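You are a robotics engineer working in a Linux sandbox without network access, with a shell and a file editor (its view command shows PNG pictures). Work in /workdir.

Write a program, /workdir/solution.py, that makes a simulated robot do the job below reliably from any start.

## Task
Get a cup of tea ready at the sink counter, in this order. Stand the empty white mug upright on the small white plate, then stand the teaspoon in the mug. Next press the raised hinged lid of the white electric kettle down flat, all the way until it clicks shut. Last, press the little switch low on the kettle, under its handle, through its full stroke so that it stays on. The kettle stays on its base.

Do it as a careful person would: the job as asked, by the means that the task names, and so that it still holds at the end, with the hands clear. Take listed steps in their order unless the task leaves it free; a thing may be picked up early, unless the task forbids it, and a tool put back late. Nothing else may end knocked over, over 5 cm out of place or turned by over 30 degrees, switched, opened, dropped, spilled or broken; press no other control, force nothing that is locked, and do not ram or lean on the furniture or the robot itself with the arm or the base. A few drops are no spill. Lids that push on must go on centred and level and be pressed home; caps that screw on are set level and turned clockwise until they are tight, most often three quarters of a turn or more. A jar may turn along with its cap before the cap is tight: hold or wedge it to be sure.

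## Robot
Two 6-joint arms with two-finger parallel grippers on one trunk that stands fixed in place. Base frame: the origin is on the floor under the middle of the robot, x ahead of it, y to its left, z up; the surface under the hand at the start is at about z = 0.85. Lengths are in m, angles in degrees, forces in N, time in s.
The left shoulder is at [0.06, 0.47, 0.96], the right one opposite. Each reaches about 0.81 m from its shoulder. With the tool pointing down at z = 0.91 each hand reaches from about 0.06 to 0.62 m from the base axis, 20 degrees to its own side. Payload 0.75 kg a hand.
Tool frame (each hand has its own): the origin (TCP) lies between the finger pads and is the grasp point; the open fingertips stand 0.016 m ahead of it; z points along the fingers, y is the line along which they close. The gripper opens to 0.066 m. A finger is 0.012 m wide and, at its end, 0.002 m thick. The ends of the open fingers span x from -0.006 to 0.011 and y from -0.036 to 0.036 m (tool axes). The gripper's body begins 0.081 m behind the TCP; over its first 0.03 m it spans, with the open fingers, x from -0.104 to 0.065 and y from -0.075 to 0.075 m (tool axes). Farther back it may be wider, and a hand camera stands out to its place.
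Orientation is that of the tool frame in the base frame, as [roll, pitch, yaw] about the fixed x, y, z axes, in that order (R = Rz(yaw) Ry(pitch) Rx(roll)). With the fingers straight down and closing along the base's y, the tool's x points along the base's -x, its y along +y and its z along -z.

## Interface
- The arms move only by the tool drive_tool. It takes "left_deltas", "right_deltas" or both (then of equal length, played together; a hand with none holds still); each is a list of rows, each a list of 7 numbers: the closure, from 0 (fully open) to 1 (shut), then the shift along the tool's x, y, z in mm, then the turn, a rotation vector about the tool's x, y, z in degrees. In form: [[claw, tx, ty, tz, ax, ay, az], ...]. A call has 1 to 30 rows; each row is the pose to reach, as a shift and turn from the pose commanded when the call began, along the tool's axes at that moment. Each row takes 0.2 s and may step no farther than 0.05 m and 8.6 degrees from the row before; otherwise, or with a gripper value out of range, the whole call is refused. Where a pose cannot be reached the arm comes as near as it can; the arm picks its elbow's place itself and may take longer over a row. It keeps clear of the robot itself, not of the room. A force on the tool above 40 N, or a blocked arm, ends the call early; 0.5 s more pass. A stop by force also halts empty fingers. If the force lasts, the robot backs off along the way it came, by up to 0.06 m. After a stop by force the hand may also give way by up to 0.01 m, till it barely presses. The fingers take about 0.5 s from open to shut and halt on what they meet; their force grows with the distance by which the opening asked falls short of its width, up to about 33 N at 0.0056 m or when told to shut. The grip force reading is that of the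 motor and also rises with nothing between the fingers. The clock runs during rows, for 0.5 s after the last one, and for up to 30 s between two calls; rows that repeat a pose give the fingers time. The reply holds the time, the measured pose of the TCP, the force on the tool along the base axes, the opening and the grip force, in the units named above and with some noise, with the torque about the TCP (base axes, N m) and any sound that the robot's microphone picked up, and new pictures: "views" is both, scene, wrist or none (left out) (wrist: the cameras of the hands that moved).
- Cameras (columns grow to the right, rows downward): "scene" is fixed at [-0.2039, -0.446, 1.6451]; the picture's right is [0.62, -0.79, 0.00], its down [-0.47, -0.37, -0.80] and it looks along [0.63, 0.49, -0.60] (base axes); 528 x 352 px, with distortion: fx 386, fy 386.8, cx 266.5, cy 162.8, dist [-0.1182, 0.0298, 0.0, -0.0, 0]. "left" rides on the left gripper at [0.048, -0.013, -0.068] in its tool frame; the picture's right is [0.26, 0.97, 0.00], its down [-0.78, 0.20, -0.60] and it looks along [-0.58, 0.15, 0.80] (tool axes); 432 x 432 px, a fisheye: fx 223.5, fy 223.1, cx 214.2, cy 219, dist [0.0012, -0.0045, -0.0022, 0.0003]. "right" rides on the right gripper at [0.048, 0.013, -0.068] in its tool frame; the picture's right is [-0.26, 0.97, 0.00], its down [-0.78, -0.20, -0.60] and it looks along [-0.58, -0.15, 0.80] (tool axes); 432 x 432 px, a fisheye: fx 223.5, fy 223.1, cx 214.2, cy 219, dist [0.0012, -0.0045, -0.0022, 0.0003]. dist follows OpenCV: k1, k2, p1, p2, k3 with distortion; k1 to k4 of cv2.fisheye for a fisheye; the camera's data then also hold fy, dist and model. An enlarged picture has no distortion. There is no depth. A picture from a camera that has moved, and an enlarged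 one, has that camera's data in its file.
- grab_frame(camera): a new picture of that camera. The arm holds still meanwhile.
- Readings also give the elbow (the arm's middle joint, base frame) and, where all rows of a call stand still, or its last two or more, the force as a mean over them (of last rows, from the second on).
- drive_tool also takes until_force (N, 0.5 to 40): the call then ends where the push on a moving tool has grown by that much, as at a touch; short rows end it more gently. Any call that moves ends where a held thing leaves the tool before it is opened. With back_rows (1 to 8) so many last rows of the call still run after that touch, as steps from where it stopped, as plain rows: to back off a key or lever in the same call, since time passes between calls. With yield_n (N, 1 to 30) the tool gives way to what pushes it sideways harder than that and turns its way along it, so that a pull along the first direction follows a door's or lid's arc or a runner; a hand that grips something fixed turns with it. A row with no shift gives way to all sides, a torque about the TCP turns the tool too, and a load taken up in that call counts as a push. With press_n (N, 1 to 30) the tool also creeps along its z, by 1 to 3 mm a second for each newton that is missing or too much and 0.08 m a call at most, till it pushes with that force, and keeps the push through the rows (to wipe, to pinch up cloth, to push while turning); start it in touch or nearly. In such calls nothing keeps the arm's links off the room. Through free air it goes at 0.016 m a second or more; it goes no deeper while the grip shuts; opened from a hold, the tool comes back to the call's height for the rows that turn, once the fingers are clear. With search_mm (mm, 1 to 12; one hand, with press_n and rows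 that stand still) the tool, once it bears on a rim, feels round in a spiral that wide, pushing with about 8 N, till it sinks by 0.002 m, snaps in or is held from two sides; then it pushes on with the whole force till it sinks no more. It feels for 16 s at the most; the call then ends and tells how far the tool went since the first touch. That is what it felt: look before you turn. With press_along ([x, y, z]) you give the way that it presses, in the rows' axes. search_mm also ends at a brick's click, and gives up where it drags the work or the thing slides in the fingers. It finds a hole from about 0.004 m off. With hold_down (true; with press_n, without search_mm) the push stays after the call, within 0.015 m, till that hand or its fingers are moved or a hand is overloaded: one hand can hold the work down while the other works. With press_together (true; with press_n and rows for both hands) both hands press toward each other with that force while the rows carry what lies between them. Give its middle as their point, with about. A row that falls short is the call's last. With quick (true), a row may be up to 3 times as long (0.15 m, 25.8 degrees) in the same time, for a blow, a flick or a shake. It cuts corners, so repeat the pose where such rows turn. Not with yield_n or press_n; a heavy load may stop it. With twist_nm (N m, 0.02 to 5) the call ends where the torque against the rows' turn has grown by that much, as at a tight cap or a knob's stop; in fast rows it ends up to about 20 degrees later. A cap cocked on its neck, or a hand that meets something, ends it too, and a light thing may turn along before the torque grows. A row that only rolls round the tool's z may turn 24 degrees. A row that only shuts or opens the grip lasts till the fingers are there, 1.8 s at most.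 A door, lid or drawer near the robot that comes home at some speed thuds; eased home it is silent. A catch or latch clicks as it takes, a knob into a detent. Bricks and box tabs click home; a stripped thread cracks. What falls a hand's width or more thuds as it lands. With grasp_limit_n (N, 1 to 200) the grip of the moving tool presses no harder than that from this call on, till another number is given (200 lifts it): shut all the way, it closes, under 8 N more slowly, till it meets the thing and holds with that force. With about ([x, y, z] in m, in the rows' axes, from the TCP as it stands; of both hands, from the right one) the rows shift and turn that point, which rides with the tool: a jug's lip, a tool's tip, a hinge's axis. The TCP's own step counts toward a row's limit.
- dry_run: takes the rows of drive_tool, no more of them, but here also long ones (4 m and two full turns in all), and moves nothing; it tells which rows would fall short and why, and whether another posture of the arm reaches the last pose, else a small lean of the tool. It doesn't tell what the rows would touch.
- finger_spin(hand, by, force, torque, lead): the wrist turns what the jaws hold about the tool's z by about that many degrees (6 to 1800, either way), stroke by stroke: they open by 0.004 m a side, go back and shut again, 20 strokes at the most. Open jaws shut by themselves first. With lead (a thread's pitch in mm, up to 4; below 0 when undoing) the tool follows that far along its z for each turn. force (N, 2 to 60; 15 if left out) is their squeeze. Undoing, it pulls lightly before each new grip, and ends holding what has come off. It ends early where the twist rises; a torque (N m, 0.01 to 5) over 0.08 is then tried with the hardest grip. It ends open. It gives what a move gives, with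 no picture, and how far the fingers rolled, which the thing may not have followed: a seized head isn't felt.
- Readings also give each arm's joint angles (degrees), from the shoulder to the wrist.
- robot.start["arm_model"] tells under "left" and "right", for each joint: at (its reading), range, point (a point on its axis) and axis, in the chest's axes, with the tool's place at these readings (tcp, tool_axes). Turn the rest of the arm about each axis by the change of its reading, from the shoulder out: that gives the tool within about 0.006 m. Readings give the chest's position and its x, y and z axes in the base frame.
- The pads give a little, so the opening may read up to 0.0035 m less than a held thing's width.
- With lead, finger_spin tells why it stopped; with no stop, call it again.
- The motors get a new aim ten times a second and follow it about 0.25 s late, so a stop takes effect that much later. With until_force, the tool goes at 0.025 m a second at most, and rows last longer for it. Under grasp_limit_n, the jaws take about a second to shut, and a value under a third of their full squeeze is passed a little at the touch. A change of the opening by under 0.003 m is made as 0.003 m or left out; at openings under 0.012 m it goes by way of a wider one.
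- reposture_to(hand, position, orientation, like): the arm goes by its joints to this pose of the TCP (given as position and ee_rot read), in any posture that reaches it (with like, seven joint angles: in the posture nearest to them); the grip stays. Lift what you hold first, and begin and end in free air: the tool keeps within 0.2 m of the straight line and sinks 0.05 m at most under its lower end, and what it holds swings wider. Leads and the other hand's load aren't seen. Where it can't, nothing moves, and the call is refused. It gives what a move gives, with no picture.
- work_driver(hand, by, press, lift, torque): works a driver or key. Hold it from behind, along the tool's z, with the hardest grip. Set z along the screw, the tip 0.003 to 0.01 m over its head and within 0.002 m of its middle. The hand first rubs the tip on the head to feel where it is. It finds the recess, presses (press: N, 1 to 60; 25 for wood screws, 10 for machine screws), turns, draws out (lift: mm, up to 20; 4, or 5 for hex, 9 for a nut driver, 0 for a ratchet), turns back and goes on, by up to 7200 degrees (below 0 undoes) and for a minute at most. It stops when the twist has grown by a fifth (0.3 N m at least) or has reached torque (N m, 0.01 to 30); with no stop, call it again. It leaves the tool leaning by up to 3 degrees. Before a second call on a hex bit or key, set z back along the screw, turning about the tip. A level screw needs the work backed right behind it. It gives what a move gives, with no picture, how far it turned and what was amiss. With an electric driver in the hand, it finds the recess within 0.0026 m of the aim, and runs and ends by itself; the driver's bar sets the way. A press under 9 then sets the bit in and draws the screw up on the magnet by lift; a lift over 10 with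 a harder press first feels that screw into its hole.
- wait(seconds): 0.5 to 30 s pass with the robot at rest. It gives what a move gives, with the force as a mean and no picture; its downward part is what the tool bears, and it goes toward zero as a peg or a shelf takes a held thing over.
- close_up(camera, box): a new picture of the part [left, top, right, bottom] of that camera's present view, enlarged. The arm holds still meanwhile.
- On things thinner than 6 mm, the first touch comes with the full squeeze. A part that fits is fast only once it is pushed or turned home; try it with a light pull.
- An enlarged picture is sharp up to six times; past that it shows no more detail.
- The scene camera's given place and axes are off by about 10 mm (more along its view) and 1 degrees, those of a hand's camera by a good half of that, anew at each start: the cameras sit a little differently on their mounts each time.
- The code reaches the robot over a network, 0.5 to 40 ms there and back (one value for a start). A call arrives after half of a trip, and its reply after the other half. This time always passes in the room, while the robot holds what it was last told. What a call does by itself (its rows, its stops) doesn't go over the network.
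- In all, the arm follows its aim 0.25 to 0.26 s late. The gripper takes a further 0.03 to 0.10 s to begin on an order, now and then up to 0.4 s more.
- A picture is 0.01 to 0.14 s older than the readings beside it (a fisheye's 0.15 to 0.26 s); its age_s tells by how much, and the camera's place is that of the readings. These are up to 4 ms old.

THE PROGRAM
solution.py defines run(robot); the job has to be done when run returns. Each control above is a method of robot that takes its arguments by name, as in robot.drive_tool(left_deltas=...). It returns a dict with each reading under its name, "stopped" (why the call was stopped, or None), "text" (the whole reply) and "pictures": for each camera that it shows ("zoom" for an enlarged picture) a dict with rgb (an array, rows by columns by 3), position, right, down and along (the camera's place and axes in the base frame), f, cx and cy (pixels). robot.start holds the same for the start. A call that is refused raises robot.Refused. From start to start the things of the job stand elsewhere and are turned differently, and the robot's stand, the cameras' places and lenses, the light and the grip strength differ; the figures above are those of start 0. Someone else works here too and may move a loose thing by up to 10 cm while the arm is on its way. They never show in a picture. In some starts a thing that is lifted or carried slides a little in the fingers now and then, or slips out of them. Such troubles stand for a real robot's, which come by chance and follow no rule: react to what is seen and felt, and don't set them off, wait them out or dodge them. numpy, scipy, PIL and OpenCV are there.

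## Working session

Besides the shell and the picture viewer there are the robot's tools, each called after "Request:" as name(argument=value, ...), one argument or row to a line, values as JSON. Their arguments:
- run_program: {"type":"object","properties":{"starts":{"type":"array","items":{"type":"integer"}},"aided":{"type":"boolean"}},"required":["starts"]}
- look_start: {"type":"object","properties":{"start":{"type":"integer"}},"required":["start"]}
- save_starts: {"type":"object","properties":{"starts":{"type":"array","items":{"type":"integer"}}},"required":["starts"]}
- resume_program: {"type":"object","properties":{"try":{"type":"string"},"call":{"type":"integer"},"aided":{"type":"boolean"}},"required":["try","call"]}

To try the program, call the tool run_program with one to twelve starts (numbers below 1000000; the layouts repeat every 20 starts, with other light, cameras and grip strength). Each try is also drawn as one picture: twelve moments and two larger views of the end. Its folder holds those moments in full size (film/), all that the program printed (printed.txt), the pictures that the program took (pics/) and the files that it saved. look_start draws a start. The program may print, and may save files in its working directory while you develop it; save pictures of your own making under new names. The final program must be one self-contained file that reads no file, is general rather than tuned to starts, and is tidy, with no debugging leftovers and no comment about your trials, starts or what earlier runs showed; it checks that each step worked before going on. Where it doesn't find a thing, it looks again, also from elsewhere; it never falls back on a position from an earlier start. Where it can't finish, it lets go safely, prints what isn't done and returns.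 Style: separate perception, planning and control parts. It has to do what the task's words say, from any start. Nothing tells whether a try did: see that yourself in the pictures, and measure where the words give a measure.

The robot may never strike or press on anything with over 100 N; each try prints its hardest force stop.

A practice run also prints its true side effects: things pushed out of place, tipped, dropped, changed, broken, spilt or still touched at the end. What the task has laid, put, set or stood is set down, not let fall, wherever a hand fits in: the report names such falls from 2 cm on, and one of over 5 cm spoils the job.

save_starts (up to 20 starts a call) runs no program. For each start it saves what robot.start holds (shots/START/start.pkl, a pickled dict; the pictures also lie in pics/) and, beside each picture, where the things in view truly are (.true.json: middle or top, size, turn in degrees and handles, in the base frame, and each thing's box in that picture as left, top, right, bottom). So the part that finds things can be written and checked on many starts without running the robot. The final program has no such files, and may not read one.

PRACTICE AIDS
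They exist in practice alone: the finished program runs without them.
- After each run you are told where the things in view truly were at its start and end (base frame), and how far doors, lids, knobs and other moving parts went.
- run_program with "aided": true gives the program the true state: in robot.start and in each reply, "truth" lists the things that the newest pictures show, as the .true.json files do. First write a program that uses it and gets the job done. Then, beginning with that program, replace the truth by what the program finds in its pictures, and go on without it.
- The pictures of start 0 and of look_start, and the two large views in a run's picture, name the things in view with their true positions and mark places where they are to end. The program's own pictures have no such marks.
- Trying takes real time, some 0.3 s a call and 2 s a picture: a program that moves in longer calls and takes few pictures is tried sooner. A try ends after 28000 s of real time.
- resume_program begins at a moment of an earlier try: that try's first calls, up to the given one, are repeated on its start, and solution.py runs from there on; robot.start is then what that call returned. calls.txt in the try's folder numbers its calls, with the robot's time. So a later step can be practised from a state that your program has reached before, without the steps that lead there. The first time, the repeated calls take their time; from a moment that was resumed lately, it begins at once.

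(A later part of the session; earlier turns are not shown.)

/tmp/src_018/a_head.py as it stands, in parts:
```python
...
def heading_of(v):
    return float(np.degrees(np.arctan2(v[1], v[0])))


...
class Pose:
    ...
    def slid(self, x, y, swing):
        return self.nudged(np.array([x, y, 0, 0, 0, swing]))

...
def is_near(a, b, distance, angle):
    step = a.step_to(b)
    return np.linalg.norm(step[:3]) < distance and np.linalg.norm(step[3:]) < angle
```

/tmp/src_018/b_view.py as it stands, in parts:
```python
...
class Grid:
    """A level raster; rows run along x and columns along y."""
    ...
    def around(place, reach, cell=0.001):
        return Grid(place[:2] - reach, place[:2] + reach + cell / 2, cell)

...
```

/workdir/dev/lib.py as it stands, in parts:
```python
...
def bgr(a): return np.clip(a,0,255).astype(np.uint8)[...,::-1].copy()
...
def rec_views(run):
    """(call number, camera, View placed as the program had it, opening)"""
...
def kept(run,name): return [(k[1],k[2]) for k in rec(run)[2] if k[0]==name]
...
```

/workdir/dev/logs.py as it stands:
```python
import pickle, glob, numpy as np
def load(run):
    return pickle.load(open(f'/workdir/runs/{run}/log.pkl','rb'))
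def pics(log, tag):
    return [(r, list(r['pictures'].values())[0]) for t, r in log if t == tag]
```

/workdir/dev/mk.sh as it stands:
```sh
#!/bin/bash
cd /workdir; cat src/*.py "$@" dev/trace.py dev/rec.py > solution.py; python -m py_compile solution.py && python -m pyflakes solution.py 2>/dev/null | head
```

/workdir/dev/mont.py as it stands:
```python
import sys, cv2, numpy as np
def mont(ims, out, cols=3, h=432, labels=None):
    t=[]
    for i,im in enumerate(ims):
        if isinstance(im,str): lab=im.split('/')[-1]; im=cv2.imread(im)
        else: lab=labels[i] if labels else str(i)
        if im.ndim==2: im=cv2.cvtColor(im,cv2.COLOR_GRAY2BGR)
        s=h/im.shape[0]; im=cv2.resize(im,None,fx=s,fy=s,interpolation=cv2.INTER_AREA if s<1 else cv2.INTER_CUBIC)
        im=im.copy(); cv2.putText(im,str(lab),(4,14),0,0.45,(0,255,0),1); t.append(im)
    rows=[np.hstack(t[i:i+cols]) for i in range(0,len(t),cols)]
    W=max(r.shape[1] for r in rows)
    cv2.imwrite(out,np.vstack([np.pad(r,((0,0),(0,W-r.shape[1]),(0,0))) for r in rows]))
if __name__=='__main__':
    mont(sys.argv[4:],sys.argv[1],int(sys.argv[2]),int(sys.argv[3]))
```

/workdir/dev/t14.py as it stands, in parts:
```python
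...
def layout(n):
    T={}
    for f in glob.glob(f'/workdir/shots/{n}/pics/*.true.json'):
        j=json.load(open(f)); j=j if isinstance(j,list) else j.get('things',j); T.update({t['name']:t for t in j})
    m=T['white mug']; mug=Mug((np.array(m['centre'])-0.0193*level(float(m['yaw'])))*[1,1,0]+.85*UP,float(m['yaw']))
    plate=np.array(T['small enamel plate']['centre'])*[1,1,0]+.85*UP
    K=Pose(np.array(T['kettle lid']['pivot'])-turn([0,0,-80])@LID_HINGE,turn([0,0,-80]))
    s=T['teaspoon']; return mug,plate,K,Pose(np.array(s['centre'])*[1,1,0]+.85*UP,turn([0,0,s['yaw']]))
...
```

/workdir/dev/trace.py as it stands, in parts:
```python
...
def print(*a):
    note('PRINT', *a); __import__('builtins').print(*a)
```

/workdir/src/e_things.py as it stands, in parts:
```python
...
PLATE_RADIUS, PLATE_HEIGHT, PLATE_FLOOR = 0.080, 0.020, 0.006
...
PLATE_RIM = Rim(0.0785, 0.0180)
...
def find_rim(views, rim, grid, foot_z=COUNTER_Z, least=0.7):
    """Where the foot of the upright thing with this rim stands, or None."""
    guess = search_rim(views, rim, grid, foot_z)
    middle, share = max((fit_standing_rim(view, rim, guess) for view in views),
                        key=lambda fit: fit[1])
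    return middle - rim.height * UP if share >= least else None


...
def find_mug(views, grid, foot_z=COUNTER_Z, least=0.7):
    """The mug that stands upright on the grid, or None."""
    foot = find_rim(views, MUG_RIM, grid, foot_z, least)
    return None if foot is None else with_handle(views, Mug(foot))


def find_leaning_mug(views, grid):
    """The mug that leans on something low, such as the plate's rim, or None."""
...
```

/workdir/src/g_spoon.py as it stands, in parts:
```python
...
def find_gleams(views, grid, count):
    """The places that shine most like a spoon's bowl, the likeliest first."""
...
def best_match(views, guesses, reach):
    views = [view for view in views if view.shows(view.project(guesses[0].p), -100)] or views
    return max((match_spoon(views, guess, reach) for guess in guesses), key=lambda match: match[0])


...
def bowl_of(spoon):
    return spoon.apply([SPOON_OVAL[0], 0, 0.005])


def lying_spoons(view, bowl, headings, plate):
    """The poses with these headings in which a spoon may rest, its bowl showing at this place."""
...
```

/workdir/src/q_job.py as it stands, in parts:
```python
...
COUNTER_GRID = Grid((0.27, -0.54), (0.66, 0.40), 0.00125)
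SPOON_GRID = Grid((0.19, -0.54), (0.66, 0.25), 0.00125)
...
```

Request:
run_program(
  starts=[916,928,950,902,14,17],
)

```text
start 916: the program ran to its end; ended at 419 s after 272 calls; force stops 0; side effects: none; picture: runs/019_start916/film.png
truly, at the start (base frame, m): white mug middle [0.42, 0.252, 0.889], turned -23.0 degrees; small enamel plate middle [0.357, -0.027, 0.859], turned -116.0 degrees; teaspoon middle [0.411, -0.251, 0.853], turned 12.0 degrees; kettle lid middle [0.593, -0.075, 1.119], turned to 82.0 degrees (shut 0.0, open 82.0); water jug middle [0.416, -0.55, 0.925], turned 0.0 degrees; coffee bean jar lid middle [0.26, -0.71, 0.964], turned -90.0 degrees; sponge middle [0.281, -0.329, 0.87]; sink tap middle [0.603, 0.51, 1.053], turned to 0.0 degrees (shut 0.0, open 120.0); immersion heater middle [0.448, -0.43, 0.867], turned 180.0 degrees; coffee bean jar middle [0.26, -0.71, 0.909], turned -90.0 degrees; sink blind winder middle [0.652, -0.376, 1.344], turned to 0.0 degrees (shut 0.0, open 1440.0); immersion heater plug middle [0.688, -0.5, 1.0], turned -90.0 degrees; ground coffee jar lid middle [0.25, -0.82, 0.934], turned -90.0 degrees; immersion heater switch middle [0.67, -0.61, 0.993], turned to -0.0 degrees (shut 0.0, open 55.0); kettle base plug middle [0.688, -0.31, 1.0], turned -90.0 degrees; ground coffee jar middle [0.25, -0.82, 0.894], turned -90.0 degrees
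truly, at the end (base frame, m): white mug middle [0.369, -0.043, 0.894], turned -53.0 degrees; small enamel plate middle [0.357, -0.027, 0.859], turned -116.0 degrees; teaspoon middle [0.357, -0.013, 0.912], turned -87.0 degrees; grounds mug top [0.358, -0.028, 0.861], turned -53.0 degrees; kettle lid middle [0.587, -0.026, 1.065], turned to -0.0 degrees (shut 0.0, open 82.0); water jug middle [0.416, -0.55, 0.925], turned 0.0 degrees; coffee bean jar lid middle [0.26, -0.71, 0.964], turned -90.0 degrees; sink tap middle [0.603, 0.51, 1.053], turned to 0.0 degrees (shut 0.0, open 120.0); sponge middle [0.281, -0.329, 0.87]; immersion heater middle [0.448, -0.43, 0.867], turned 180.0 degrees; coffee bean jar middle [0.26, -0.71, 0.909], turned -90.0 degrees; sink blind winder middle [0.652, -0.376, 1.344], turned to 0.0 degrees (shut 0.0, open 1440.0); immersion heater plug middle [0.688, -0.5, 1.0], turned -90.0 degrees; ground coffee jar lid middle [0.25, -0.82, 0.934], turned -90.0 degrees; immersion heater switch middle [0.67, -0.61, 0.993], turned to -0.0 degrees (shut 0.0, open 55.0); kettle base plug middle [0.688, -0.31, 1.0], turned -90.0 degrees
truly, parts that move: kettle lid turns from 0 (shut) to 82 (open) degrees: 82 at the start, -0 to 82 on the way, -0 at the end; sink tap turns from 0 (shut) to 120 (open) degrees: 0 at the start, 0 to 0 on the way, 0 at the end; sink blind winder turns from 0 (shut) to 1440 (open) degrees: 0 at the start, 0 to 0 on the way, 0 at the end; immersion heater switch turns from 0 (shut) to 55 (open) degrees: -0 at the start, -0 to -0 on the way, -0 at the end; kettle switch turns from 0 (shut) to 14 (open) degrees: 0 at the start, 0 to 14 on the way, 14 at the end; front right burner knob turns from 0 (shut) to 160 (open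) degrees: 0 at the start, 0 to 0 on the way, 0 at the end
Done: mug on the plate, spoon in the mug, lid shut, kettle on.

start 928: the program ran to its end; ended at 421 s after 273 calls; force stops 0; side effects: none; picture: runs/019_start928/film.png
truly, at the start (base frame, m): white mug middle [0.546, 0.112, 0.889], turned -163.0 degrees; small enamel plate middle [0.357, -0.065, 0.859], turned -45.0 degrees; teaspoon middle [0.476, -0.234, 0.853], turned -32.0 degrees; grounds mug top [0.564, 0.117, 0.856], turned -163.0 degrees; kettle lid middle [0.593, -0.125, 1.119], turned to 82.0 degrees (shut 0.0, open 82.0); kettle switch middle [0.602, -0.177, 0.889], turned to 0.0 degrees (shut 0.0, open 14.0); water jug middle [0.416, -0.6, 0.925], turned 0.0 degrees; sponge middle [0.281, -0.379, 0.87]; sink tap middle [0.603, 0.46, 1.053], turned to 0.0 degrees (shut 0.0, open 120.0); immersion heater middle [0.448, -0.48, 0.867], turned 180.0 degrees; coffee bean jar lid middle [0.26, -0.76, 0.964], turned -90.0 degrees; coffee bean jar middle [0.26, -0.76, 0.909], turned -90.0 degrees; sink blind winder middle [0.652, -0.426, 1.344], turned to 0.0 degrees (shut 0.0, open 1440.0); immersion heater plug middle [0.688, -0.55, 1.0], turned -90.0 degrees; kettle base plug middle [0.688, -0.36, 1.0], turned -90.0 degrees; immersion heater switch middle [0.67, -0.66, 0.993], turned to -0.0 degrees (shut 0.0, open 55.0)
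truly, at the end (base frame, m): white mug middle [0.34, -0.06, 0.894], turned 170.0 degrees; small enamel plate middle [0.357, -0.065, 0.859], turned -45.0 degrees; teaspoon middle [0.357, -0.047, 0.914], turned -86.0 degrees; grounds mug top [0.359, -0.063, 0.861], turned 170.0 degrees; kettle lid middle [0.583, -0.079, 1.065], turned to -0.0 degrees (shut 0.0, open 82.0); kettle switch middle [0.598, -0.176, 0.879], turned to 14.0 degrees (shut 0.0, open 14.0); water jug middle [0.416, -0.6, 0.925], turned 0.0 degrees; sponge middle [0.281, -0.379, 0.87]; sink tap middle [0.603, 0.46, 1.053], turned to 0.0 degrees (shut 0.0, open 120.0); immersion heater middle [0.448, -0.48, 0.867], turned 180.0 degrees; coffee bean jar lid middle [0.26, -0.76, 0.964], turned -90.0 degrees; sink blind winder middle [0.652, -0.426, 1.344], turned to 0.0 degrees (shut 0.0, open 1440.0); coffee bean jar middle [0.26, -0.76, 0.909], turned -90.0 degrees; immersion heater plug middle [0.688, -0.55, 1.0], turned -90.0 degrees; kettle base plug middle [0.688, -0.36, 1.0], turned -90.0 degrees; immersion heater switch middle [0.67, -0.66, 0.993], turned to -0.0 degrees (shut 0.0, open 55.0)
truly, parts that move: kettle lid turns from 0 (shut) to 82 (open) degrees: 82 at the start, -0 to 82 on the way, -0 at the end; kettle switch turns from 0 (shut) to 14 (open) degrees: 0 at the start, 0 to 14 on the way, 14 at the end; sink tap turns from 0 (shut) to 120 (open) degrees: 0 at the start, 0 to 0 on the way, 0 at the end; sink blind winder turns from 0 (shut) to 1440 (open) degrees: 0 at the start, 0 to 0 on the way, 0 at the end; immersion heater switch turns from 0 (shut) to 55 (open) degrees: -0 at the start, -0 to -0 on the way, -0 at the end
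Done: mug on the plate, spoon in the mug, lid shut, kettle on.

start 950: the program ran to its end; ended at 589 s after 386 calls; force stops 0; side effects: none; picture: runs/019_start950/film.png
truly, at the start (base frame, m): white mug middle [0.529, 0.204, 0.889], turned 22.0 degrees; small enamel plate middle [0.354, -0.145, 0.859], turned -115.0 degrees; teaspoon middle [0.493, -0.265, 0.853], turned -158.0 degrees; grounds mug top [0.512, 0.197, 0.856], turned 22.0 degrees; kettle lid middle [0.593, -0.125, 1.119], turned to 82.0 degrees (shut 0.0, open 82.0); kettle switch middle [0.602, -0.177, 0.889], turned to 0.0 degrees (shut 0.0, open 14.0); water jug middle [0.416, -0.6, 0.925], turned 0.0 degrees; sponge middle [0.281, -0.379, 0.87]; sink tap middle [0.603, 0.46, 1.053], turned to 0.0 degrees (shut 0.0, open 120.0); immersion heater middle [0.448, -0.48, 0.867], turned 180.0 degrees; coffee bean jar lid middle [0.26, -0.76, 0.964], turned -90.0 degrees; coffee bean jar middle [0.26, -0.76, 0.909], turned -90.0 degrees; sink blind winder middle [0.652, -0.426, 1.344], turned to 0.0 degrees (shut 0.0, open 1440.0); immersion heater plug middle [0.688, -0.55, 1.0], turned -90.0 degrees; kettle base plug middle [0.688, -0.36, 1.0], turned -90.0 degrees; immersion heater switch middle [0.67, -0.66, 0.993], turned to -0.0 degrees (shut 0.0, open 55.0)
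truly, at the end (base frame, m): white mug middle [0.374, -0.148, 0.894], turned -15.0 degrees; small enamel plate middle [0.354, -0.145, 0.859], turned -114.0 degrees; teaspoon middle [0.375, -0.143, 0.915], turned -176.0 degrees; grounds mug top [0.356, -0.143, 0.861], turned -15.0 degrees; kettle lid middle [0.587, -0.077, 1.065], turned to -0.0 degrees (shut 0.0, open 82.0); kettle switch middle [0.603, -0.174, 0.88], turned to 14.0 degrees (shut 0.0, open 14.0); water jug middle [0.416, -0.6, 0.925], turned 0.0 degrees; sponge middle [0.281, -0.379, 0.87]; sink tap middle [0.603, 0.46, 1.053], turned to 0.0 degrees (shut 0.0, open 120.0); immersion heater middle [0.448, -0.48, 0.867], turned 180.0 degrees; coffee bean jar lid middle [0.26, -0.76, 0.964], turned -90.0 degrees; sink blind winder middle [0.652, -0.426, 1.344], turned to 0.0 degrees (shut 0.0, open 1440.0); coffee bean jar middle [0.26, -0.76, 0.909], turned -90.0 degrees; immersion heater plug middle [0.688, -0.55, 1.0], turned -90.0 degrees; kettle base plug middle [0.688, -0.36, 1.0], turned -90.0 degrees; immersion heater switch middle [0.67, -0.66, 0.993], turned to -0.0 degrees (shut 0.0, open 55.0)
truly, parts that move: kettle lid turns from 0 (shut) to 82 (open) degrees: 82 at the start, -0 to 82 on the way, -0 at the end; kettle switch turns from 0 (shut) to 14 (open) degrees: 0 at the start, 0 to 14 on the way, 14 at the end; sink tap turns from 0 (shut) to 120 (open) degrees: 0 at the start, 0 to 0 on the way, 0 at the end; sink blind winder turns from 0 (shut) to 1440 (open) degrees: 0 at the start, 0 to 0 on the way, 0 at the end; immersion heater switch turns from 0 (shut) to 55 (open) degrees: -0 at the start, -0 to -0 on the way, -0 at the end
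Beginning this step again, because the mug is not where it was.
Done: mug on the plate, spoon in the mug, lid shut, kettle on.

start 902: the program ran to its end; ended at 572 s after 386 calls; force stops 0; side effects: none; picture: runs/019_start902/film.png
truly, at the start (base frame, m): white mug middle [0.502, 0.073, 0.889], turned -69.0 degrees; small enamel plate middle [0.355, -0.184, 0.859], turned 158.0 degrees; teaspoon middle [0.499, -0.387, 0.853], turned 96.0 degrees; grounds mug top [0.495, 0.09, 0.856], turned -69.0 degrees; kettle lid middle [0.593, -0.175, 1.119], turned to 82.0 degrees (shut 0.0, open 82.0); kettle switch middle [0.602, -0.227, 0.889], turned to 0.0 degrees (shut 0.0, open 14.0); sponge middle [0.281, -0.429, 0.87]; water jug middle [0.416, -0.65, 0.925], turned 0.0 degrees; sink tap middle [0.603, 0.41, 1.053], turned to 0.0 degrees (shut 0.0, open 120.0); immersion heater middle [0.448, -0.53, 0.867], turned 180.0 degrees; coffee bean jar lid middle [0.26, -0.81, 0.964], turned -90.0 degrees; sink blind winder middle [0.652, -0.476, 1.344], turned to 0.0 degrees (shut 0.0, open 1440.0); kettle base plug middle [0.688, -0.41, 1.0], turned -90.0 degrees; immersion heater plug middle [0.688, -0.6, 1.0], turned -90.0 degrees; coffee bean jar middle [0.26, -0.81, 0.909], turned -90.0 degrees
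truly, at the end (base frame, m): white mug middle [0.356, -0.202, 0.894], turned -88.0 degrees; small enamel plate middle [0.355, -0.184, 0.859], turned 158.0 degrees; teaspoon middle [0.366, -0.183, 0.91], turned -178.0 degrees; grounds mug top [0.355, -0.183, 0.861], turned -88.0 degrees; kettle lid middle [0.585, -0.13, 1.065], turned to -0.0 degrees (shut 0.0, open 82.0); kettle switch middle [0.604, -0.227, 0.879], turned to 14.0 degrees (shut 0.0, open 14.0); sponge middle [0.281, -0.429, 0.87]; water jug middle [0.416, -0.65, 0.925], turned 0.0 degrees; sink tap middle [0.603, 0.41, 1.053], turned to 0.0 degrees (shut 0.0, open 120.0); immersion heater middle [0.448, -0.53, 0.867], turned 180.0 degrees; sink blind winder middle [0.652, -0.476, 1.344], turned to 0.0 degrees (shut 0.0, open 1440.0); coffee bean jar lid middle [0.26, -0.81, 0.964], turned -90.0 degrees; kettle base plug middle [0.688, -0.41, 1.0], turned -90.0 degrees; immersion heater plug middle [0.688, -0.6, 1.0], turned -90.0 degrees; coffee bean jar middle [0.26, -0.81, 0.909], turned -90.0 degrees
truly, parts that move: kettle lid turns from 0 (shut) to 82 (open) degrees: 82 at the start, -0 to 82 on the way, -0 at the end; kettle switch turns from 0 (shut) to 14 (open) degrees: 0 at the start, 0 to 14 on the way, 14 at the end; sink tap turns from 0 (shut) to 120 (open) degrees: 0 at the start, 0 to 0 on the way, 0 at the end; sink blind winder turns from 0 (shut) to 1440 (open) degrees: 0 at the start, 0 to 0 on the way, 0 at the end
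Beginning this step again, because the mug is not where it was.
Done: mug on the plate, spoon in the mug, lid shut, kettle on.

start 14: the program ran to its end; ended at 454 s after 290 calls; force stops 0; side effects: none; picture: runs/019_start14/film.png
truly, at the start (base frame, m): white mug middle [0.483, 0.272, 0.889], turned -14.0 degrees; small enamel plate middle [0.348, -0.089, 0.862], turned 160.0 degrees; teaspoon middle [0.442, -0.297, 0.853], turned 46.0 degrees; kettle lid middle [0.593, -0.075, 1.119], turned to 82.0 degrees (shut 0.0, open 82.0); kettle switch middle [0.602, -0.127, 0.889], turned to 0.0 degrees (shut 0.0, open 14.0); water jug middle [0.416, -0.55, 0.925], turned 0.0 degrees; coffee bean jar lid middle [0.26, -0.71, 0.964], turned -90.0 degrees; sponge middle [0.281, -0.329, 0.87]; sink tap middle [0.603, 0.51, 1.053], turned to 0.0 degrees (shut 0.0, open 120.0); immersion heater middle [0.448, -0.43, 0.867], turned 180.0 degrees; coffee bean jar middle [0.26, -0.71, 0.909], turned -90.0 degrees; sink blind winder middle [0.652, -0.376, 1.344], turned to 0.0 degrees (shut 0.0, open 1440.0); immersion heater plug middle [0.688, -0.5, 1.0], turned -90.0 degrees; ground coffee jar lid middle [0.25, -0.82, 0.934], turned -90.0 degrees; immersion heater switch middle [0.67, -0.61, 0.993], turned to -0.0 degrees (shut 0.0, open 55.0); kettle base plug middle [0.688, -0.31, 1.0], turned -90.0 degrees
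truly, at the end (base frame, m): white mug middle [0.361, -0.103, 0.896], turned -51.0 degrees; small enamel plate middle [0.348, -0.089, 0.862], turned 160.0 degrees; teaspoon middle [0.371, -0.083, 0.918], turned -169.0 degrees; grounds mug top [0.347, -0.088, 0.864], turned -51.0 degrees; kettle lid middle [0.584, -0.029, 1.065], turned to -0.0 degrees (shut 0.0, open 82.0); kettle switch middle [0.602, -0.126, 0.879], turned to 14.0 degrees (shut 0.0, open 14.0); water jug middle [0.416, -0.55, 0.925], turned 0.0 degrees; coffee bean jar lid middle [0.26, -0.71, 0.964], turned -90.0 degrees; sink tap middle [0.603, 0.51, 1.053], turned to 0.0 degrees (shut 0.0, open 120.0); sponge middle [0.281, -0.329, 0.87]; immersion heater middle [0.448, -0.43, 0.867], turned 180.0 degrees; coffee bean jar middle [0.26, -0.71, 0.909], turned -90.0 degrees; sink blind winder middle [0.652, -0.376, 1.344], turned to 0.0 degrees (shut 0.0, open 1440.0); immersion heater plug middle [0.688, -0.5, 1.0], turned -90.0 degrees; ground coffee jar lid middle [0.25, -0.82, 0.934], turned -90.0 degrees; immersion heater switch middle [0.67, -0.61, 0.993], turned to -0.0 degrees (shut 0.0, open 55.0)
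truly, parts that move: kettle lid turns from 0 (shut) to 82 (open) degrees: 82 at the start, -0 to 82 on the way, -0 at the end; kettle switch turns from 0 (shut) to 14 (open) degrees: 0 at the start, 0 to 14 on the way, 14 at the end; sink tap turns from 0 (shut) to 120 (open) degrees: 0 at the start, 0 to 0 on the way, 0 at the end; sink blind winder turns from 0 (shut) to 1440 (open) degrees: 0 at the start, 0 to 0 on the way, 0 at the end; immersion heater switch turns from 0 (shut) to 55 (open) degrees: -0 at the start, -0 to -0 on the way, -0 at the end
Done: mug on the plate, spoon in the mug, lid shut, kettle on.

start 17: the program ran to its end; ended at 522 s after 356 calls; force stops 0; side effects: none; picture: runs/019_start17/film.png
truly, at the start (base frame, m): white mug middle [0.486, 0.175, 0.889], turned -150.0 degrees; small enamel plate middle [0.351, -0.144, 0.862], turned 179.0 degrees; teaspoon middle [0.499, -0.246, 0.853], turned 120.0 degrees; grounds mug top [0.502, 0.184, 0.856], turned -150.0 degrees; kettle lid middle [0.593, -0.125, 1.119], turned to 82.0 degrees (shut 0.0, open 82.0); kettle switch middle [0.602, -0.177, 0.889], turned to 0.0 degrees (shut 0.0, open 14.0); water jug middle [0.416, -0.6, 0.925], turned 0.0 degrees; sponge middle [0.281, -0.379, 0.87]; sink tap middle [0.603, 0.46, 1.053], turned to 0.0 degrees (shut 0.0, open 120.0); immersion heater middle [0.448, -0.48, 0.867], turned 180.0 degrees; coffee bean jar lid middle [0.26, -0.76, 0.964], turned -90.0 degrees; coffee bean jar middle [0.26, -0.76, 0.909], turned -90.0 degrees; sink blind winder middle [0.652, -0.426, 1.344], turned to 0.0 degrees (shut 0.0, open 1440.0); immersion heater plug middle [0.688, -0.55, 1.0], turned -90.0 degrees; kettle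 base plug middle [0.688, -0.36, 1.0], turned -90.0 degrees; immersion heater switch middle [0.67, -0.66, 0.993], turned to -0.0 degrees (shut 0.0, open 55.0)
truly, at the end (base frame, m): white mug middle [0.333, -0.137, 0.897], turned 172.0 degrees; small enamel plate middle [0.351, -0.144, 0.862], turned 179.0 degrees; teaspoon middle [0.372, -0.13, 0.918], turned -151.0 degrees; grounds mug top [0.35, -0.14, 0.863], turned 172.0 degrees; kettle lid middle [0.585, -0.083, 1.065], turned to -0.0 degrees (shut 0.0, open 82.0); kettle switch middle [0.603, -0.179, 0.879], turned to 14.0 degrees (shut 0.0, open 14.0); water jug middle [0.416, -0.6, 0.925], turned 0.0 degrees; sponge middle [0.281, -0.379, 0.87]; sink tap middle [0.603, 0.46, 1.053], turned to 0.0 degrees (shut 0.0, open 120.0); immersion heater middle [0.448, -0.48, 0.867], turned 180.0 degrees; coffee bean jar lid middle [0.26, -0.76, 0.964], turned -90.0 degrees; sink blind winder middle [0.652, -0.426, 1.344], turned to 0.0 degrees (shut 0.0, open 1440.0); coffee bean jar middle [0.26, -0.76, 0.909], turned -90.0 degrees; immersion heater plug middle [0.688, -0.55, 1.0], turned -90.0 degrees; kettle base plug middle [0.688, -0.36, 1.0], turned -90.0 degrees; immersion heater switch middle [0.67, -0.66, 0.993], turned to -0.0 degrees (shut 0.0, open 55.0)
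truly, parts that move: kettle lid turns from 0 (shut) to 82 (open) degrees: 82 at the start, -0 to 82 on the way, -0 at the end; kettle switch turns from 0 (shut) to 14 (open) degrees: 0 at the start, 0 to 14 on the way, 14 at the end; sink tap turns from 0 (shut) to 120 (open) degrees: 0 at the start, 0 to 0 on the way, 0 at the end; sink blind winder turns from 0 (shut) to 1440 (open) degrees: 0 at the start, 0 to 0 on the way, 0 at the end; immersion heater switch turns from 0 (shut) to 55 (open) degrees: -0 at the start, -0 to -0 on the way, -0 at the end
Done: mug on the plate, spoon in the mug, lid shut, kettle on.
```

```bash
cd /workdir && grep -h "mug_clutter" runs/019_*/notes.txt | awk '{printf "%s ", $3} NR%3==0{print ""}'; for s in 950 902; do echo == $s; n=$(grep -n "PRINT Beg" runs/019_start$s/notes.txt | head -1 | cut -d: -f1); sed -n "$((n-14)),$((n+12))p" runs/019_start$s/notes.txt | cut -c1-170; done; for n in $(seq 0 19); do python - <<EOF
import json,glob
for f in glob.glob('/workdir/shots/$n/pics/*scene*.true.json'):
    j=json.load(open(f)); j=j if isinstance(j,list) else j.get('things',j)
    print($n,[(t['centre'][2],t.get('size')) for t in j if t['name']=='small enamel plate'],end='; ')
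EOF
done
```

```text
0.172 0.913 0.982 
0.227 1.2 1.39 
0.207 1.12 1.14 
0.204 0.693 0.59 
0.18 0.635 0.628 
0.187 1.19 1.28 
== 950
[26]     match 3.22 [0, 0, 0, 0, 0, 2]
[26] find_spoon P[488.7, -267.4, 850.0]h-158z[0.0, -0.0, 1.0]
[26] > stand_mug_on_plate
[26] plan_mug_onto_plate Move left tilt 18 y+1 top -52 -76 m0.88
[32]   sight l 434 [-7, 4, -3, 0, 4, 1] tip [533, 216, 1000] open 66.0
[32]   rim mug  [1.0]
[32] find_mug Mug[505.9, 193.5, 850.0] 20.0 
[32] plan_mug_onto_plate Move left tilt 18 y-1 top -12 -36 m0.88
[42]   sight l 558 [0, -1, 0, 0, 0, 0] tip [505, 155, 1008] open 66.0
[42]   rim mug  [1.0]
[42] find_mug Mug[506.2, 193.7, 850.0] 20.0 
[49]   sight l 245 [0, 0, 0, 0, 0, 0] tip [503, 158, 952] open 34.0
[49]   rim mug  [1.0]
[49] find_mug Mug[522.2, 145.8, 850.0] 15.0 
[49] PRINT Beginning this step again, because the mug is not where it was.
[49] > let_go
[57]   rim plate [349.9, -148.1, 850.0] [1.0, 1.0, 0.0]
[57]   rim mug  [0.15, 0.14, 0.0]
[57] find_mug None
[57]   rim mug  [0.0, 0.33, 1.0]
[57] find_mug Mug[523.1, 146.9, 850.0] 20.0 
[57] plan_mug_onto_plate Move left tilt 18 y-1 top -15 -36 m0.88
[65]   sight l 543 [1, 0, 1, 0, 0, 0] tip [522, 106, 1006] open 66.0
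[65]   rim mug  [1.0]
[65] find_mug Mug[522.3, 146.4, 850.0] 20.0 
[70]   sight l 253 [-1, 0, 0, 0, 0, 0] tip [517, 111, 952] open 34.0
[70]   rim mug  [1.0]
== 902
[26]   rim mug  [0.16, 0.16, 0.0]
[26] find_mug None
[26]   rim mug  [0.0, 1.0, 1.0]
[26] find_mug Mug[494.0, 82.8, 850.0] 285.0 
[26]     match 2.91 [-1, 0, 0, 0, 0, -1]
[26] find_spoon P[494.3, -391.6, 850.0]h95z[0.0, 0.0, 1.0]
[26] > stand_mug_on_plate
[26] plan_mug_onto_plate Move left tilt 18 y+1 top -62 -77 m0.88
[32]   sight l 416 [-1, -3, -7, 4, 0, 1] tip [529, 92, 993] open 65.9
[32]   rim mug  [1.0]
[32] find_mug Mug[493.1, 82.3, 850.0] 290.0 
[39]   sight l 347 [-4, 3, -2, 0, 0, 0] tip [523, 98, 951] open 33.8
[39]   rim mug  [0.77]
[39] find_mug Mug[434.4, 74.5, 850.0] 290.0 
[39] PRINT Beginning this step again, because the mug is not where it was.
[39] > let_go
[46]   rim plate [352.7, -188.5, 850.0] [1.0, 1.0, 0.0]
[46]   rim mug  [0.17, 0.16, 0.0]
[46] find_mug None
[46]   rim mug  [0.0, 1.0, 0.96]
[46] find_mug Mug[435.7, 75.3, 850.0] 285.0 
[46] plan_mug_onto_plate Move left tilt 18 y+1 top -66 -77 m0.88
[52]   sight l 481 [0, 1, -1, 0, 0, 0] tip [472, 84, 1003] open 65.9
[52]   rim mug  [1.0]
[52] find_mug Mug[434.8, 74.7, 850.0] 290.0 
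[61]   sight l 330 [0, 1, 0, 0, 0, 0] tip [470, 86, 954] open 33.8
[61]   rim mug  [1.0]
0 [(0.86, [0.16, 0.16, 0.019])]; 1 [(0.86, [0.16, 0.16, 0.019])]; 2 [(0.859, [0.16, 0.16, 0.019])]; 3 [(0.859, [0.16, 0.16, 0.019])]; 4 [(0.86, [0.16, 0.16, 0.019])]; 5 [(0.859, [0.16, 0.16, 0.019])]; 6 [(0.86, [0.16, 0.16, 0.019])]; 7 [(0.861, [0.16, 0.16, 0.019])]; 8 [(0.859, [0.16, 0.16, 0.019])]; 9 [(0.859, [0.16, 0.16, 0.019])]; 10 [(0.859, [0.16, 0.16, 0.019])]; 11 [(0.859, [0.16, 0.16, 0.019])]; 12 [(0.86, [0.16, 0.16, 0.019])]; 13 [(0.859, [0.16, 0.16, 0.019])]; 14 [(0.862, [0.16, 0.16, 0.019])]; 15 [(0.861, [0.16, 0.16, 0.019])]; 16 [(0.859, [0.16, 0.16, 0.019])]; 17 [(0.862, [0.16, 0.16, 0.019])]; 18 [(0.859, [0.16, 0.16, 0.019])]; 19 [(0.859, [0.16, 0.16, 0.019])]; 
```

```bash
cd /workdir && cat > dev/t69.py <<'EOF'
exec(open('/workdir/dev/t14.py').read().split("if __name__")[0])
for run in sorted(glob.glob('/workdir/runs/019_*'))[int(sys.argv[1])::2]:
    run=run.split('/')[-1]; n=int(run.split('start')[1]); mug,plate,K,P=layout(n%20); vs={i:v for i,c,v,o in rec_views(run)}
    out=run[4:]
    for c,(ok,) in kept(run,'close'):
        if not ok: out+=' | -'; continue
        V=[vs[c]]; t,best=best_match(V,[P.slid(0,0,s) for s in range(-6,7)],0.0075); false=[]; rank=None
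        for k,place in enumerate(find_gleams(V,SPOON_GRID,14)):
            _,rough=best_match(V,lying_spoons(V[0],place,range(0,360,4),plate),0.015)
            s,Q=best_match(V,lying_spoons(V[0],bowl_of(rough),heading_of(rough.R[:,0])+np.arange(-3,4),plate),0.0025)
            if not is_near(Q,best,.015,10): false.append((s,Q))
            elif rank is None: rank=k
        s,Q=max(false,key=lambda m:m[0],default=(0,P))
        out+=' | %.2f r%s f%.2f%s'%(t,rank,s,(1000*Q.p[:2]).round().astype(int) if s>1.9 else '')
    print(out,flush=True)
EOF
(OMP_NUM_THREADS=1 python dev/t69.py 0 & OMP_NUM_THREADS=1 python dev/t69.py 1; wait); python - <<'EOF'
exec(open('/workdir/dev/lib.py').read())
run='019_start928'; vs={i:v for i,c,v,o in rec_views(run)}
ims=[bgr(vs[c].rgb) for c,_ in kept(run,'close')]
cv2.imwrite('/workdir/view/a.png',np.vstack([np.hstack(ims[:3]),np.hstack(ims[3:])]))
EOF
```

```text
start17 | 2.92 r2 f2.00[ 296 -289] | 0.00 rNone f1.93[ 301 -285] | 0.03 rNone f1.71 | 3.02 r0 f1.69 | 0.50 rNone f1.55 | 0.00 rNone f1.53
start14 | 3.24 r1 f1.83 | 1.03 rNone f1.80 | 0.87 rNone f1.16 | 1.94 rNone f2.10[ 501 -238] | 0.00 rNone f1.77 | 0.00 rNone f1.88
start916 | 2.88 r0 f1.84 | 1.89 r0 f1.55 | 2.07 r1 f1.59 | 1.76 rNone f1.97[373 -39] | 0.00 rNone f1.75 | 0.00 rNone f1.28
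start902 | 2.82 r0 f1.62 | 0.00 rNone f1.86 | 0.00 rNone f1.54 | 2.03 rNone f2.00[ 489 -306] | 0.00 rNone f1.48 | 0.00 rNone f1.40
start928 | 2.66 r2 f1.92[ 300 -285] | 0.82 rNone f1.94[ 299 -285] | 0.88 rNone f1.59 | 2.73 r0 f1.54 | 0.87 rNone f1.48 | 0.00 rNone f1.24
start950 | 2.66 r2 f1.72 | 0.76 rNone f2.02[ 296 -286] | 0.94 rNone f1.56 | 2.83 r0 f1.66 | 0.00 rNone f1.43 | 0.00 rNone f0.00
```

View /workdir/view/a.png

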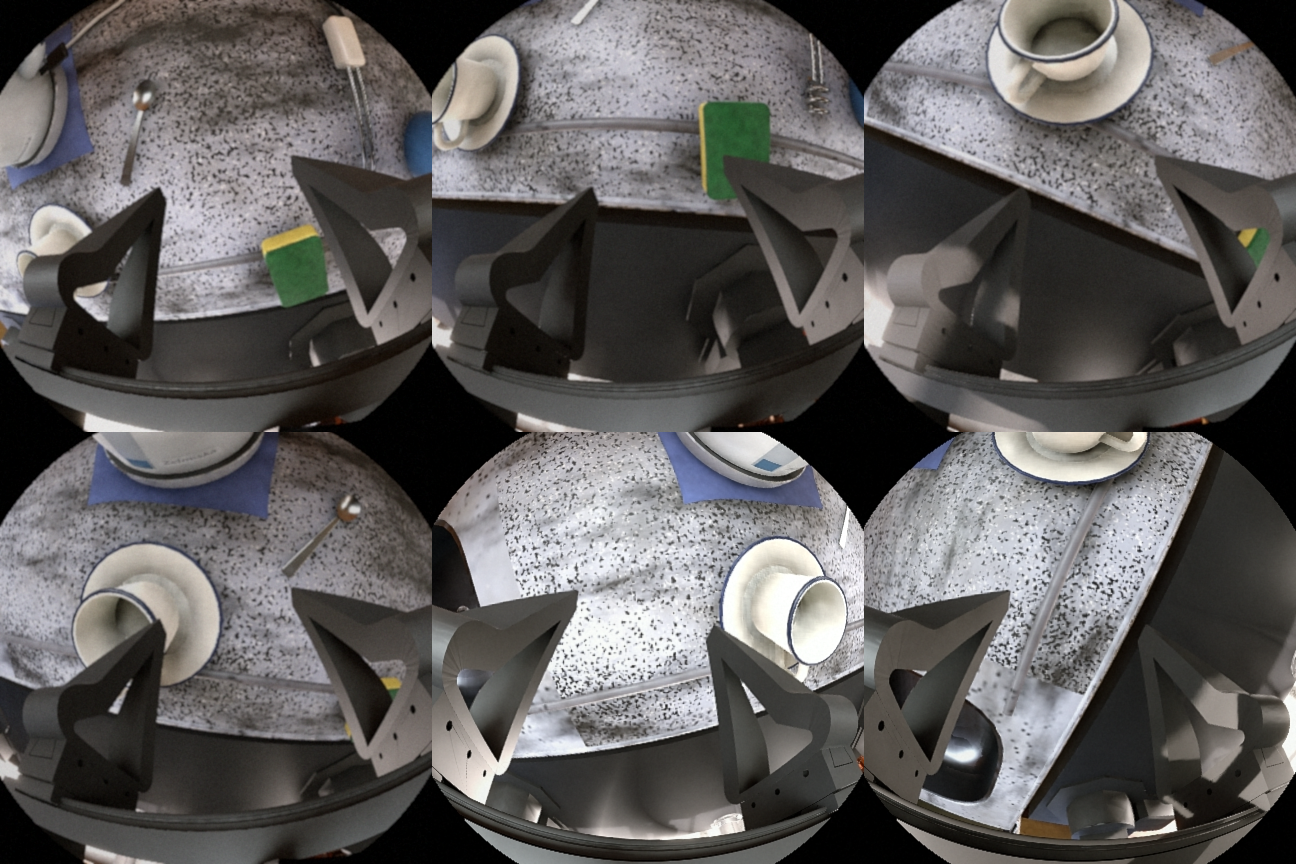

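```bash
cd /workdir && sed "s/'MODE'/'mug'/" dev/drop.py > /tmp/drop_mug.py; sed "s/'MODE'/'spoon'/" dev/drop.py > /tmp/drop_spoon.py; bash dev/mk.sh /tmp/drop_mug.py; python - <<'EOF'
exec(open('/workdir/dev/lib.py').read())
run='017_start950'; vs={i:v for i,c,v,o in rec_views(run)}
T=[vs[i] for i in (155,156,157)]
pl=find_rim(T,PLATE_RIM,COUNTER_GRID,least=.6); print(pl)
print(find_mug(T,Grid.around(pl,.05),pl[2]+PLATE_FLOOR),find_mug(T,COUNTER_GRID)); t=time.time()
m=find_leaning_mug(T,Grid.around(pl,.18,.00125)); print(m,time.time()-t)
EOF
grep "truly, at the end" runs/017_start950/*.txt 2>/dev/null | cut -c1-300
```

```text
[ 0.354 -0.045  0.85 ]
None None
Mug(foot=array([0.357, 0.026, 0.869]), handle=np.float64(335.0), lean=(np.float64(24.93470392538208), np.float64(-0.3185394486493979), np.float64(0.0))) 2.4172775745391846
```

Request:
run_program(
  starts=[0,3],
  aided=true,
)

```text
start 0: the program ran to its end; ended at 424 s after 270 calls; force stops 0; side effects: none; picture: runs/020_start0/film.png
truly, at the start (base frame, m): white mug middle [0.47, 0.12, 0.889], turned -60.0 degrees; small enamel plate middle [0.354, -0.099, 0.86], turned -104.0 degrees; teaspoon middle [0.464, -0.325, 0.853], turned 132.0 degrees; grounds mug top [0.461, 0.136, 0.856], turned -60.0 degrees; kettle lid middle [0.593, -0.125, 1.119], turned to 82.0 degrees (shut 0.0, open 82.0); kettle switch middle [0.602, -0.177, 0.889], turned to 0.0 degrees (shut 0.0, open 14.0); water jug middle [0.416, -0.6, 0.925], turned 0.0 degrees; sponge middle [0.281, -0.379, 0.87]; sink tap middle [0.603, 0.46, 1.053], turned to 0.0 degrees (shut 0.0, open 120.0); immersion heater middle [0.448, -0.48, 0.867], turned 180.0 degrees; coffee bean jar lid middle [0.26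, -0.76, 0.964], turned -90.0 degrees; coffee bean jar middle [0.26, -0.76, 0.909], turned -90.0 degrees; sink blind winder middle [0.652, -0.426, 1.344], turned to 0.0 degrees (shut 0.0, open 1440.0); immersion heater plug middle [0.688, -0.55, 1.0], turned -90.0 degrees; kettle base plug middle [0.688, -0.36, 1.0], turned -90.0 degrees; immersion heater switch middle [0.67, -0.66, 0.993], turned to -0.0 degrees (shut 0.0, open 55.0)
truly, at the end (base frame, m): white mug middle [0.334, -0.077, 0.896], turned -54.0 degrees; small enamel plate middle [0.355, -0.098, 0.859], turned -103.0 degrees; teaspoon middle [0.464, -0.325, 0.853], turned 132.0 degrees; grounds mug top [0.316, -0.055, 0.872], turned -54.0 degrees; kettle lid middle [0.593, -0.125, 1.119], turned to 82.0 degrees (shut 0.0, open 82.0); kettle switch middle [0.602, -0.177, 0.889], turned to 0.0 degrees (shut 0.0, open 14.0); water jug middle [0.416, -0.6, 0.925], turned 0.0 degrees; sponge middle [0.281, -0.379, 0.87]; sink tap middle [0.603, 0.46, 1.053], turned to 0.0 degrees (shut 0.0, open 120.0); immersion heater middle [0.448, -0.48, 0.867], turned 180.0 degrees; coffee bean jar lid middle [0.26, -0.76, 0.964], turned -90.0 degrees; coffee bean jar middle [0.26, -0.76, 0.909], turned -90.0 degrees; sink blind winder middle [0.652, -0.426, 1.344], turned to 0.0 degrees (shut 0.0, open 1440.0); immersion heater plug middle [0.688, -0.55, 1.0], turned -90.0 degrees; kettle base plug middle [0.688, -0.36, 1.0], turned -90.0 degrees; immersion heater switch middle [0.67, -0.66, 0.993], turned to -0.0 degrees (shut 0.0, open 55.0)
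truly, parts that move: kettle lid turns from 0 (shut) to 82 (open) degrees: 82 at the start, 82 to 82 on the way, 82 at the end; kettle switch turns from 0 (shut) to 14 (open) degrees: 0 at the start, 0 to 0 on the way, 0 at the end; sink tap turns from 0 (shut) to 120 (open) degrees: 0 at the start, 0 to 0 on the way, 0 at the end; sink blind winder turns from 0 (shut) to 1440 (open) degrees: 0 at the start, 0 to 0 on the way, 0 at the end; immersion heater switch turns from 0 (shut) to 55 (open) degrees: -0 at the start, -0 to -0 on the way, -0 at the end
Beginning this step again, because the mug is not where it was.
Beginning this step again, because dev drop.
Beginning this step again, because dev drop.
Beginning this step again, because the mug is not where it was.
Beginning this step again, because the mug is not where it was.
ended: the mug was not found

start 3: the program ran to its end; ended at 528 s after 391 calls; force stops 0; side effects: none; picture: runs/020_start3/film.png
truly, at the start (base frame, m): white mug middle [0.522, 0.111, 0.889], turned -12.0 degrees; small enamel plate middle [0.356, -0.017, 0.859], turned 127.0 degrees; teaspoon middle [0.449, -0.365, 0.853], turned -61.0 degrees; grounds mug top [0.504, 0.115, 0.856], turned -12.0 degrees; kettle lid middle [0.593, -0.125, 1.119], turned to 82.0 degrees (shut 0.0, open 82.0); kettle switch middle [0.602, -0.177, 0.889], turned to 0.0 degrees (shut 0.0, open 14.0); water jug middle [0.416, -0.6, 0.925], turned 0.0 degrees; sponge middle [0.281, -0.379, 0.87]; sink tap middle [0.603, 0.46, 1.053], turned to 0.0 degrees (shut 0.0, open 120.0); immersion heater middle [0.448, -0.48, 0.867], turned 180.0 degrees; coffee bean jar lid middle [0.26, -0.76, 0.964], turned -90.0 degrees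; coffee bean jar middle [0.26, -0.76, 0.909], turned -90.0 degrees; sink blind winder middle [0.652, -0.426, 1.344], turned to 0.0 degrees (shut 0.0, open 1440.0); immersion heater plug middle [0.688, -0.55, 1.0], turned -90.0 degrees; kettle base plug middle [0.688, -0.36, 1.0], turned -90.0 degrees; immersion heater switch middle [0.67, -0.66, 0.993], turned to -0.0 degrees (shut 0.0, open 55.0)
truly, at the end (base frame, m): white mug middle [0.368, -0.029, 0.894], turned -52.0 degrees; small enamel plate middle [0.355, -0.014, 0.859], turned 129.0 degrees; teaspoon middle [0.449, -0.365, 0.853], turned -61.0 degrees; grounds mug top [0.356, -0.014, 0.861], turned -52.0 degrees; kettle lid middle [0.593, -0.125, 1.119], turned to 82.0 degrees (shut 0.0, open 82.0); kettle switch middle [0.602, -0.177, 0.889], turned to 0.0 degrees (shut 0.0, open 14.0); water jug middle [0.416, -0.6, 0.925], turned 0.0 degrees; sponge middle [0.281, -0.379, 0.87]; sink tap middle [0.603, 0.46, 1.053], turned to 0.0 degrees (shut 0.0, open 120.0); immersion heater middle [0.448, -0.48, 0.867], turned 180.0 degrees; coffee bean jar lid middle [0.26, -0.76, 0.964], turned -90.0 degrees; sink blind winder middle [0.652, -0.426, 1.344], turned to 0.0 degrees (shut 0.0, open 1440.0); coffee bean jar middle [0.26, -0.76, 0.909], turned -90.0 degrees; immersion heater plug middle [0.688, -0.55, 1.0], turned -90.0 degrees; kettle base plug middle [0.688, -0.36, 1.0], turned -90.0 degrees; immersion heater switch middle [0.67, -0.66, 0.993], turned to -0.0 degrees (shut 0.0, open 55.0)
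truly, parts that move: kettle lid turns from 0 (shut) to 82 (open) degrees: 82 at the start, 82 to 82 on the way, 82 at the end; kettle switch turns from 0 (shut) to 14 (open) degrees: 0 at the start, 0 to 0 on the way, 0 at the end; sink tap turns from 0 (shut) to 120 (open) degrees: 0 at the start, 0 to 0 on the way, 0 at the end; sink blind winder turns from 0 (shut) to 1440 (open) degrees: 0 at the start, 0 to 0 on the way, 0 at the end; immersion heater switch turns from 0 (shut) to 55 (open) degrees: -0 at the start, -0 to -0 on the way, -0 at the end
Beginning this step again, because dev drop.
Beginning this step again, because dev drop.
Beginning this step again, because dev drop.
Beginning this step again, because dev drop.
Beginning this step again, because dev drop.
```

```bash
cd /workdir && n=$(grep -n "PRINT Beg.*dev drop" runs/020_start0/notes.txt | sed -n 2p | cut -d: -f1); tail -n +$((n-3)) runs/020_start0/notes.txt | grep -v "sight" | cut -c1-200; echo; grep -E "TRUTH white|leaning|PRINT| to |held" runs/020_start3/notes.txt | cut -c1-170 | grep -v held
```

```text
[201] held P[316.9, -49.4, 960.8]h1z[-0.03, 0.0, 1.0] moved [0.1, -0.0, 0.4, -0.2, -0.2, -0.0] 1.0 1
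[204] held P[309.7, -48.7, 962.2]h1z[-0.03, -0.01, 1.0] moved [-0.0, -0.0, -0.1, 0.2, 0.1, -0.0] 1.0 1
[206] PRINT Beginning this step again, because dev drop.
[206] > let_go
[215]   rim plate [353.8, -96.9, 850.0] [0.85, 0.67, 0.1]
[215]   rim mug  [0.28, 0.31, 0.33]
[215] find_mug None
[215]   rim mug  [0.0, 0.0, 0.11]
[215] find_mug None
[215] find_leaning_mug Mug[436.3, -144.0, 870.0] None [-11.  22.   0.]
[215] TRUTH white mug [0.334, -0.077, 0.896] -54.0 20 [0.838, 0.954]
[215] TRUTH small enamel plate [0.355, -0.098, 0.859] -103.0 0 [0.85, 0.869]
[215] to Move right tilt 36 y+1 top 71 86 m0.46 [-6.7, 56.0, 0.0]
[223] held None moved None 0.29 19
[223] PRINT Beginning this step again, because the mug is not where it was.
[223] > let_go
[232]   rim plate [353.8, -96.9, 850.0] [0.85, 0.67, 0.1]
[232]   rim mug  [0.16, 0.18, 0.06]
[232] find_mug None
[232]   rim mug  [0.0, 0.0, 0.07]
[232] find_mug None
[232] find_leaning_mug Mug[442.1, -143.8, 865.9] None [-11.  21.   0.]
[232] TRUTH white mug [0.334, -0.077, 0.896] -54.0 20 [0.838, 0.954]
[232] TRUTH small enamel plate [0.355, -0.098, 0.859] -103.0 0 [0.85, 0.869]
[232] to Move right tilt 36 y+1 top 70 85 m0.46 [-2.4, 38.9, 0.0]
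[240] held None moved None 0.25 19
[240] PRINT Beginning this step again, because the mug is not where it was.
[240] > let_go
[249]   rim plate [353.8, -96.9, 850.0] [0.85, 0.67, 0.1]
[249]   rim mug  [0.29, 0.32, 0.29]
[249] find_mug None
[249]   rim mug  [0.0, 0.0, 0.07]
[249] find_mug None
[249] find_leaning_mug None
[253]   rim mug  [0.0]
[253] find_mug None
[253]   rim mug  [0.22]
[253] find_mug None
[253] find_leaning_mug None
[256]   rim mug  [0.34]
[256] find_mug None
[256]   rim mug  [0.19]
[256] find_mug None
[256] find_leaning_mug None
[265]   rim mug  [0.35]
[265] find_mug None
[265]   rim mug  [0.12]
[265] find_mug None
[265] find_leaning_mug None
[268]   rim mug  [0.07]
[268] find_mug None
[268]   rim mug  [0.17]
[268] find_mug None
[268] find_leaning_mug None
[270] TRUTH white mug [0.334, -0.077, 0.896] -54.0 20 [0.838, 0.954]
[270] TRUTH small enamel plate [0.355, -0.098, 0.859] -103.0 0 [0.85, 0.869]
[270] PRINT ended: the mug was not found
[270] > withdraw
[270] > let_go

[89] to Move left tilt 18 y-1 top -39 -43 m0.88 [-30.9, -33.9, 0.0]
[129] PRINT Beginning this step again, because dev drop.
[136] TRUTH white mug [0.349, -0.046, 0.897] -44.0 6 [0.853, 0.941]
[136] to Move right tilt 18 y+1 top 38 28 m0.88 [35.1, -85.4, 0.0]
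[173] PRINT Beginning this step again, because dev drop.
[183] find_leaning_mug Mug[383.5, -84.9, 865.1] 305.0 [30. 10. -0.]
[183] TRUTH white mug [0.401, -0.122, 0.891] -50.0 31 [0.822, 0.959]
[183] to Move right tilt 18 y+1 top 80 90 m0.86 [-0.3, 46.2, 0.0]
[221] PRINT Beginning this step again, because dev drop.
[230] find_leaning_mug Mug[345.8, 44.5, 862.2] 300.0 [16.  3. -0.]
[230] TRUTH white mug [0.358, 0.012, 0.897] -58.0 17 [0.84, 0.954]
[230] to Move right tilt 18 y+1 top 91 81 m0.86 [2.3, -87.9, 0.0]
[266] PRINT Beginning this step again, because dev drop.
[275] find_leaning_mug Mug[352.1, -103.1, 868.6] 275.0 [25.  7. -0.]
[275] TRUTH white mug [0.36, -0.139, 0.891] -85.0 24 [0.829, 0.953]
[275] to Move right tilt 18 y+1 top 81 90 m0.86 [-50.1, -32.8, 0.0]
[310] PRINT Beginning this step again, because dev drop.
[319] find_leaning_mug Mug[315.6, -27.8, 860.1] 300.0 [-2. 12. -0.]
[319] TRUTH white mug [0.335, -0.048, 0.899] -57.0 13 [0.848, 0.949]
[388] TRUTH white mug [0.368, -0.029, 0.894] -52.0 0 [0.855, 0.933]
```

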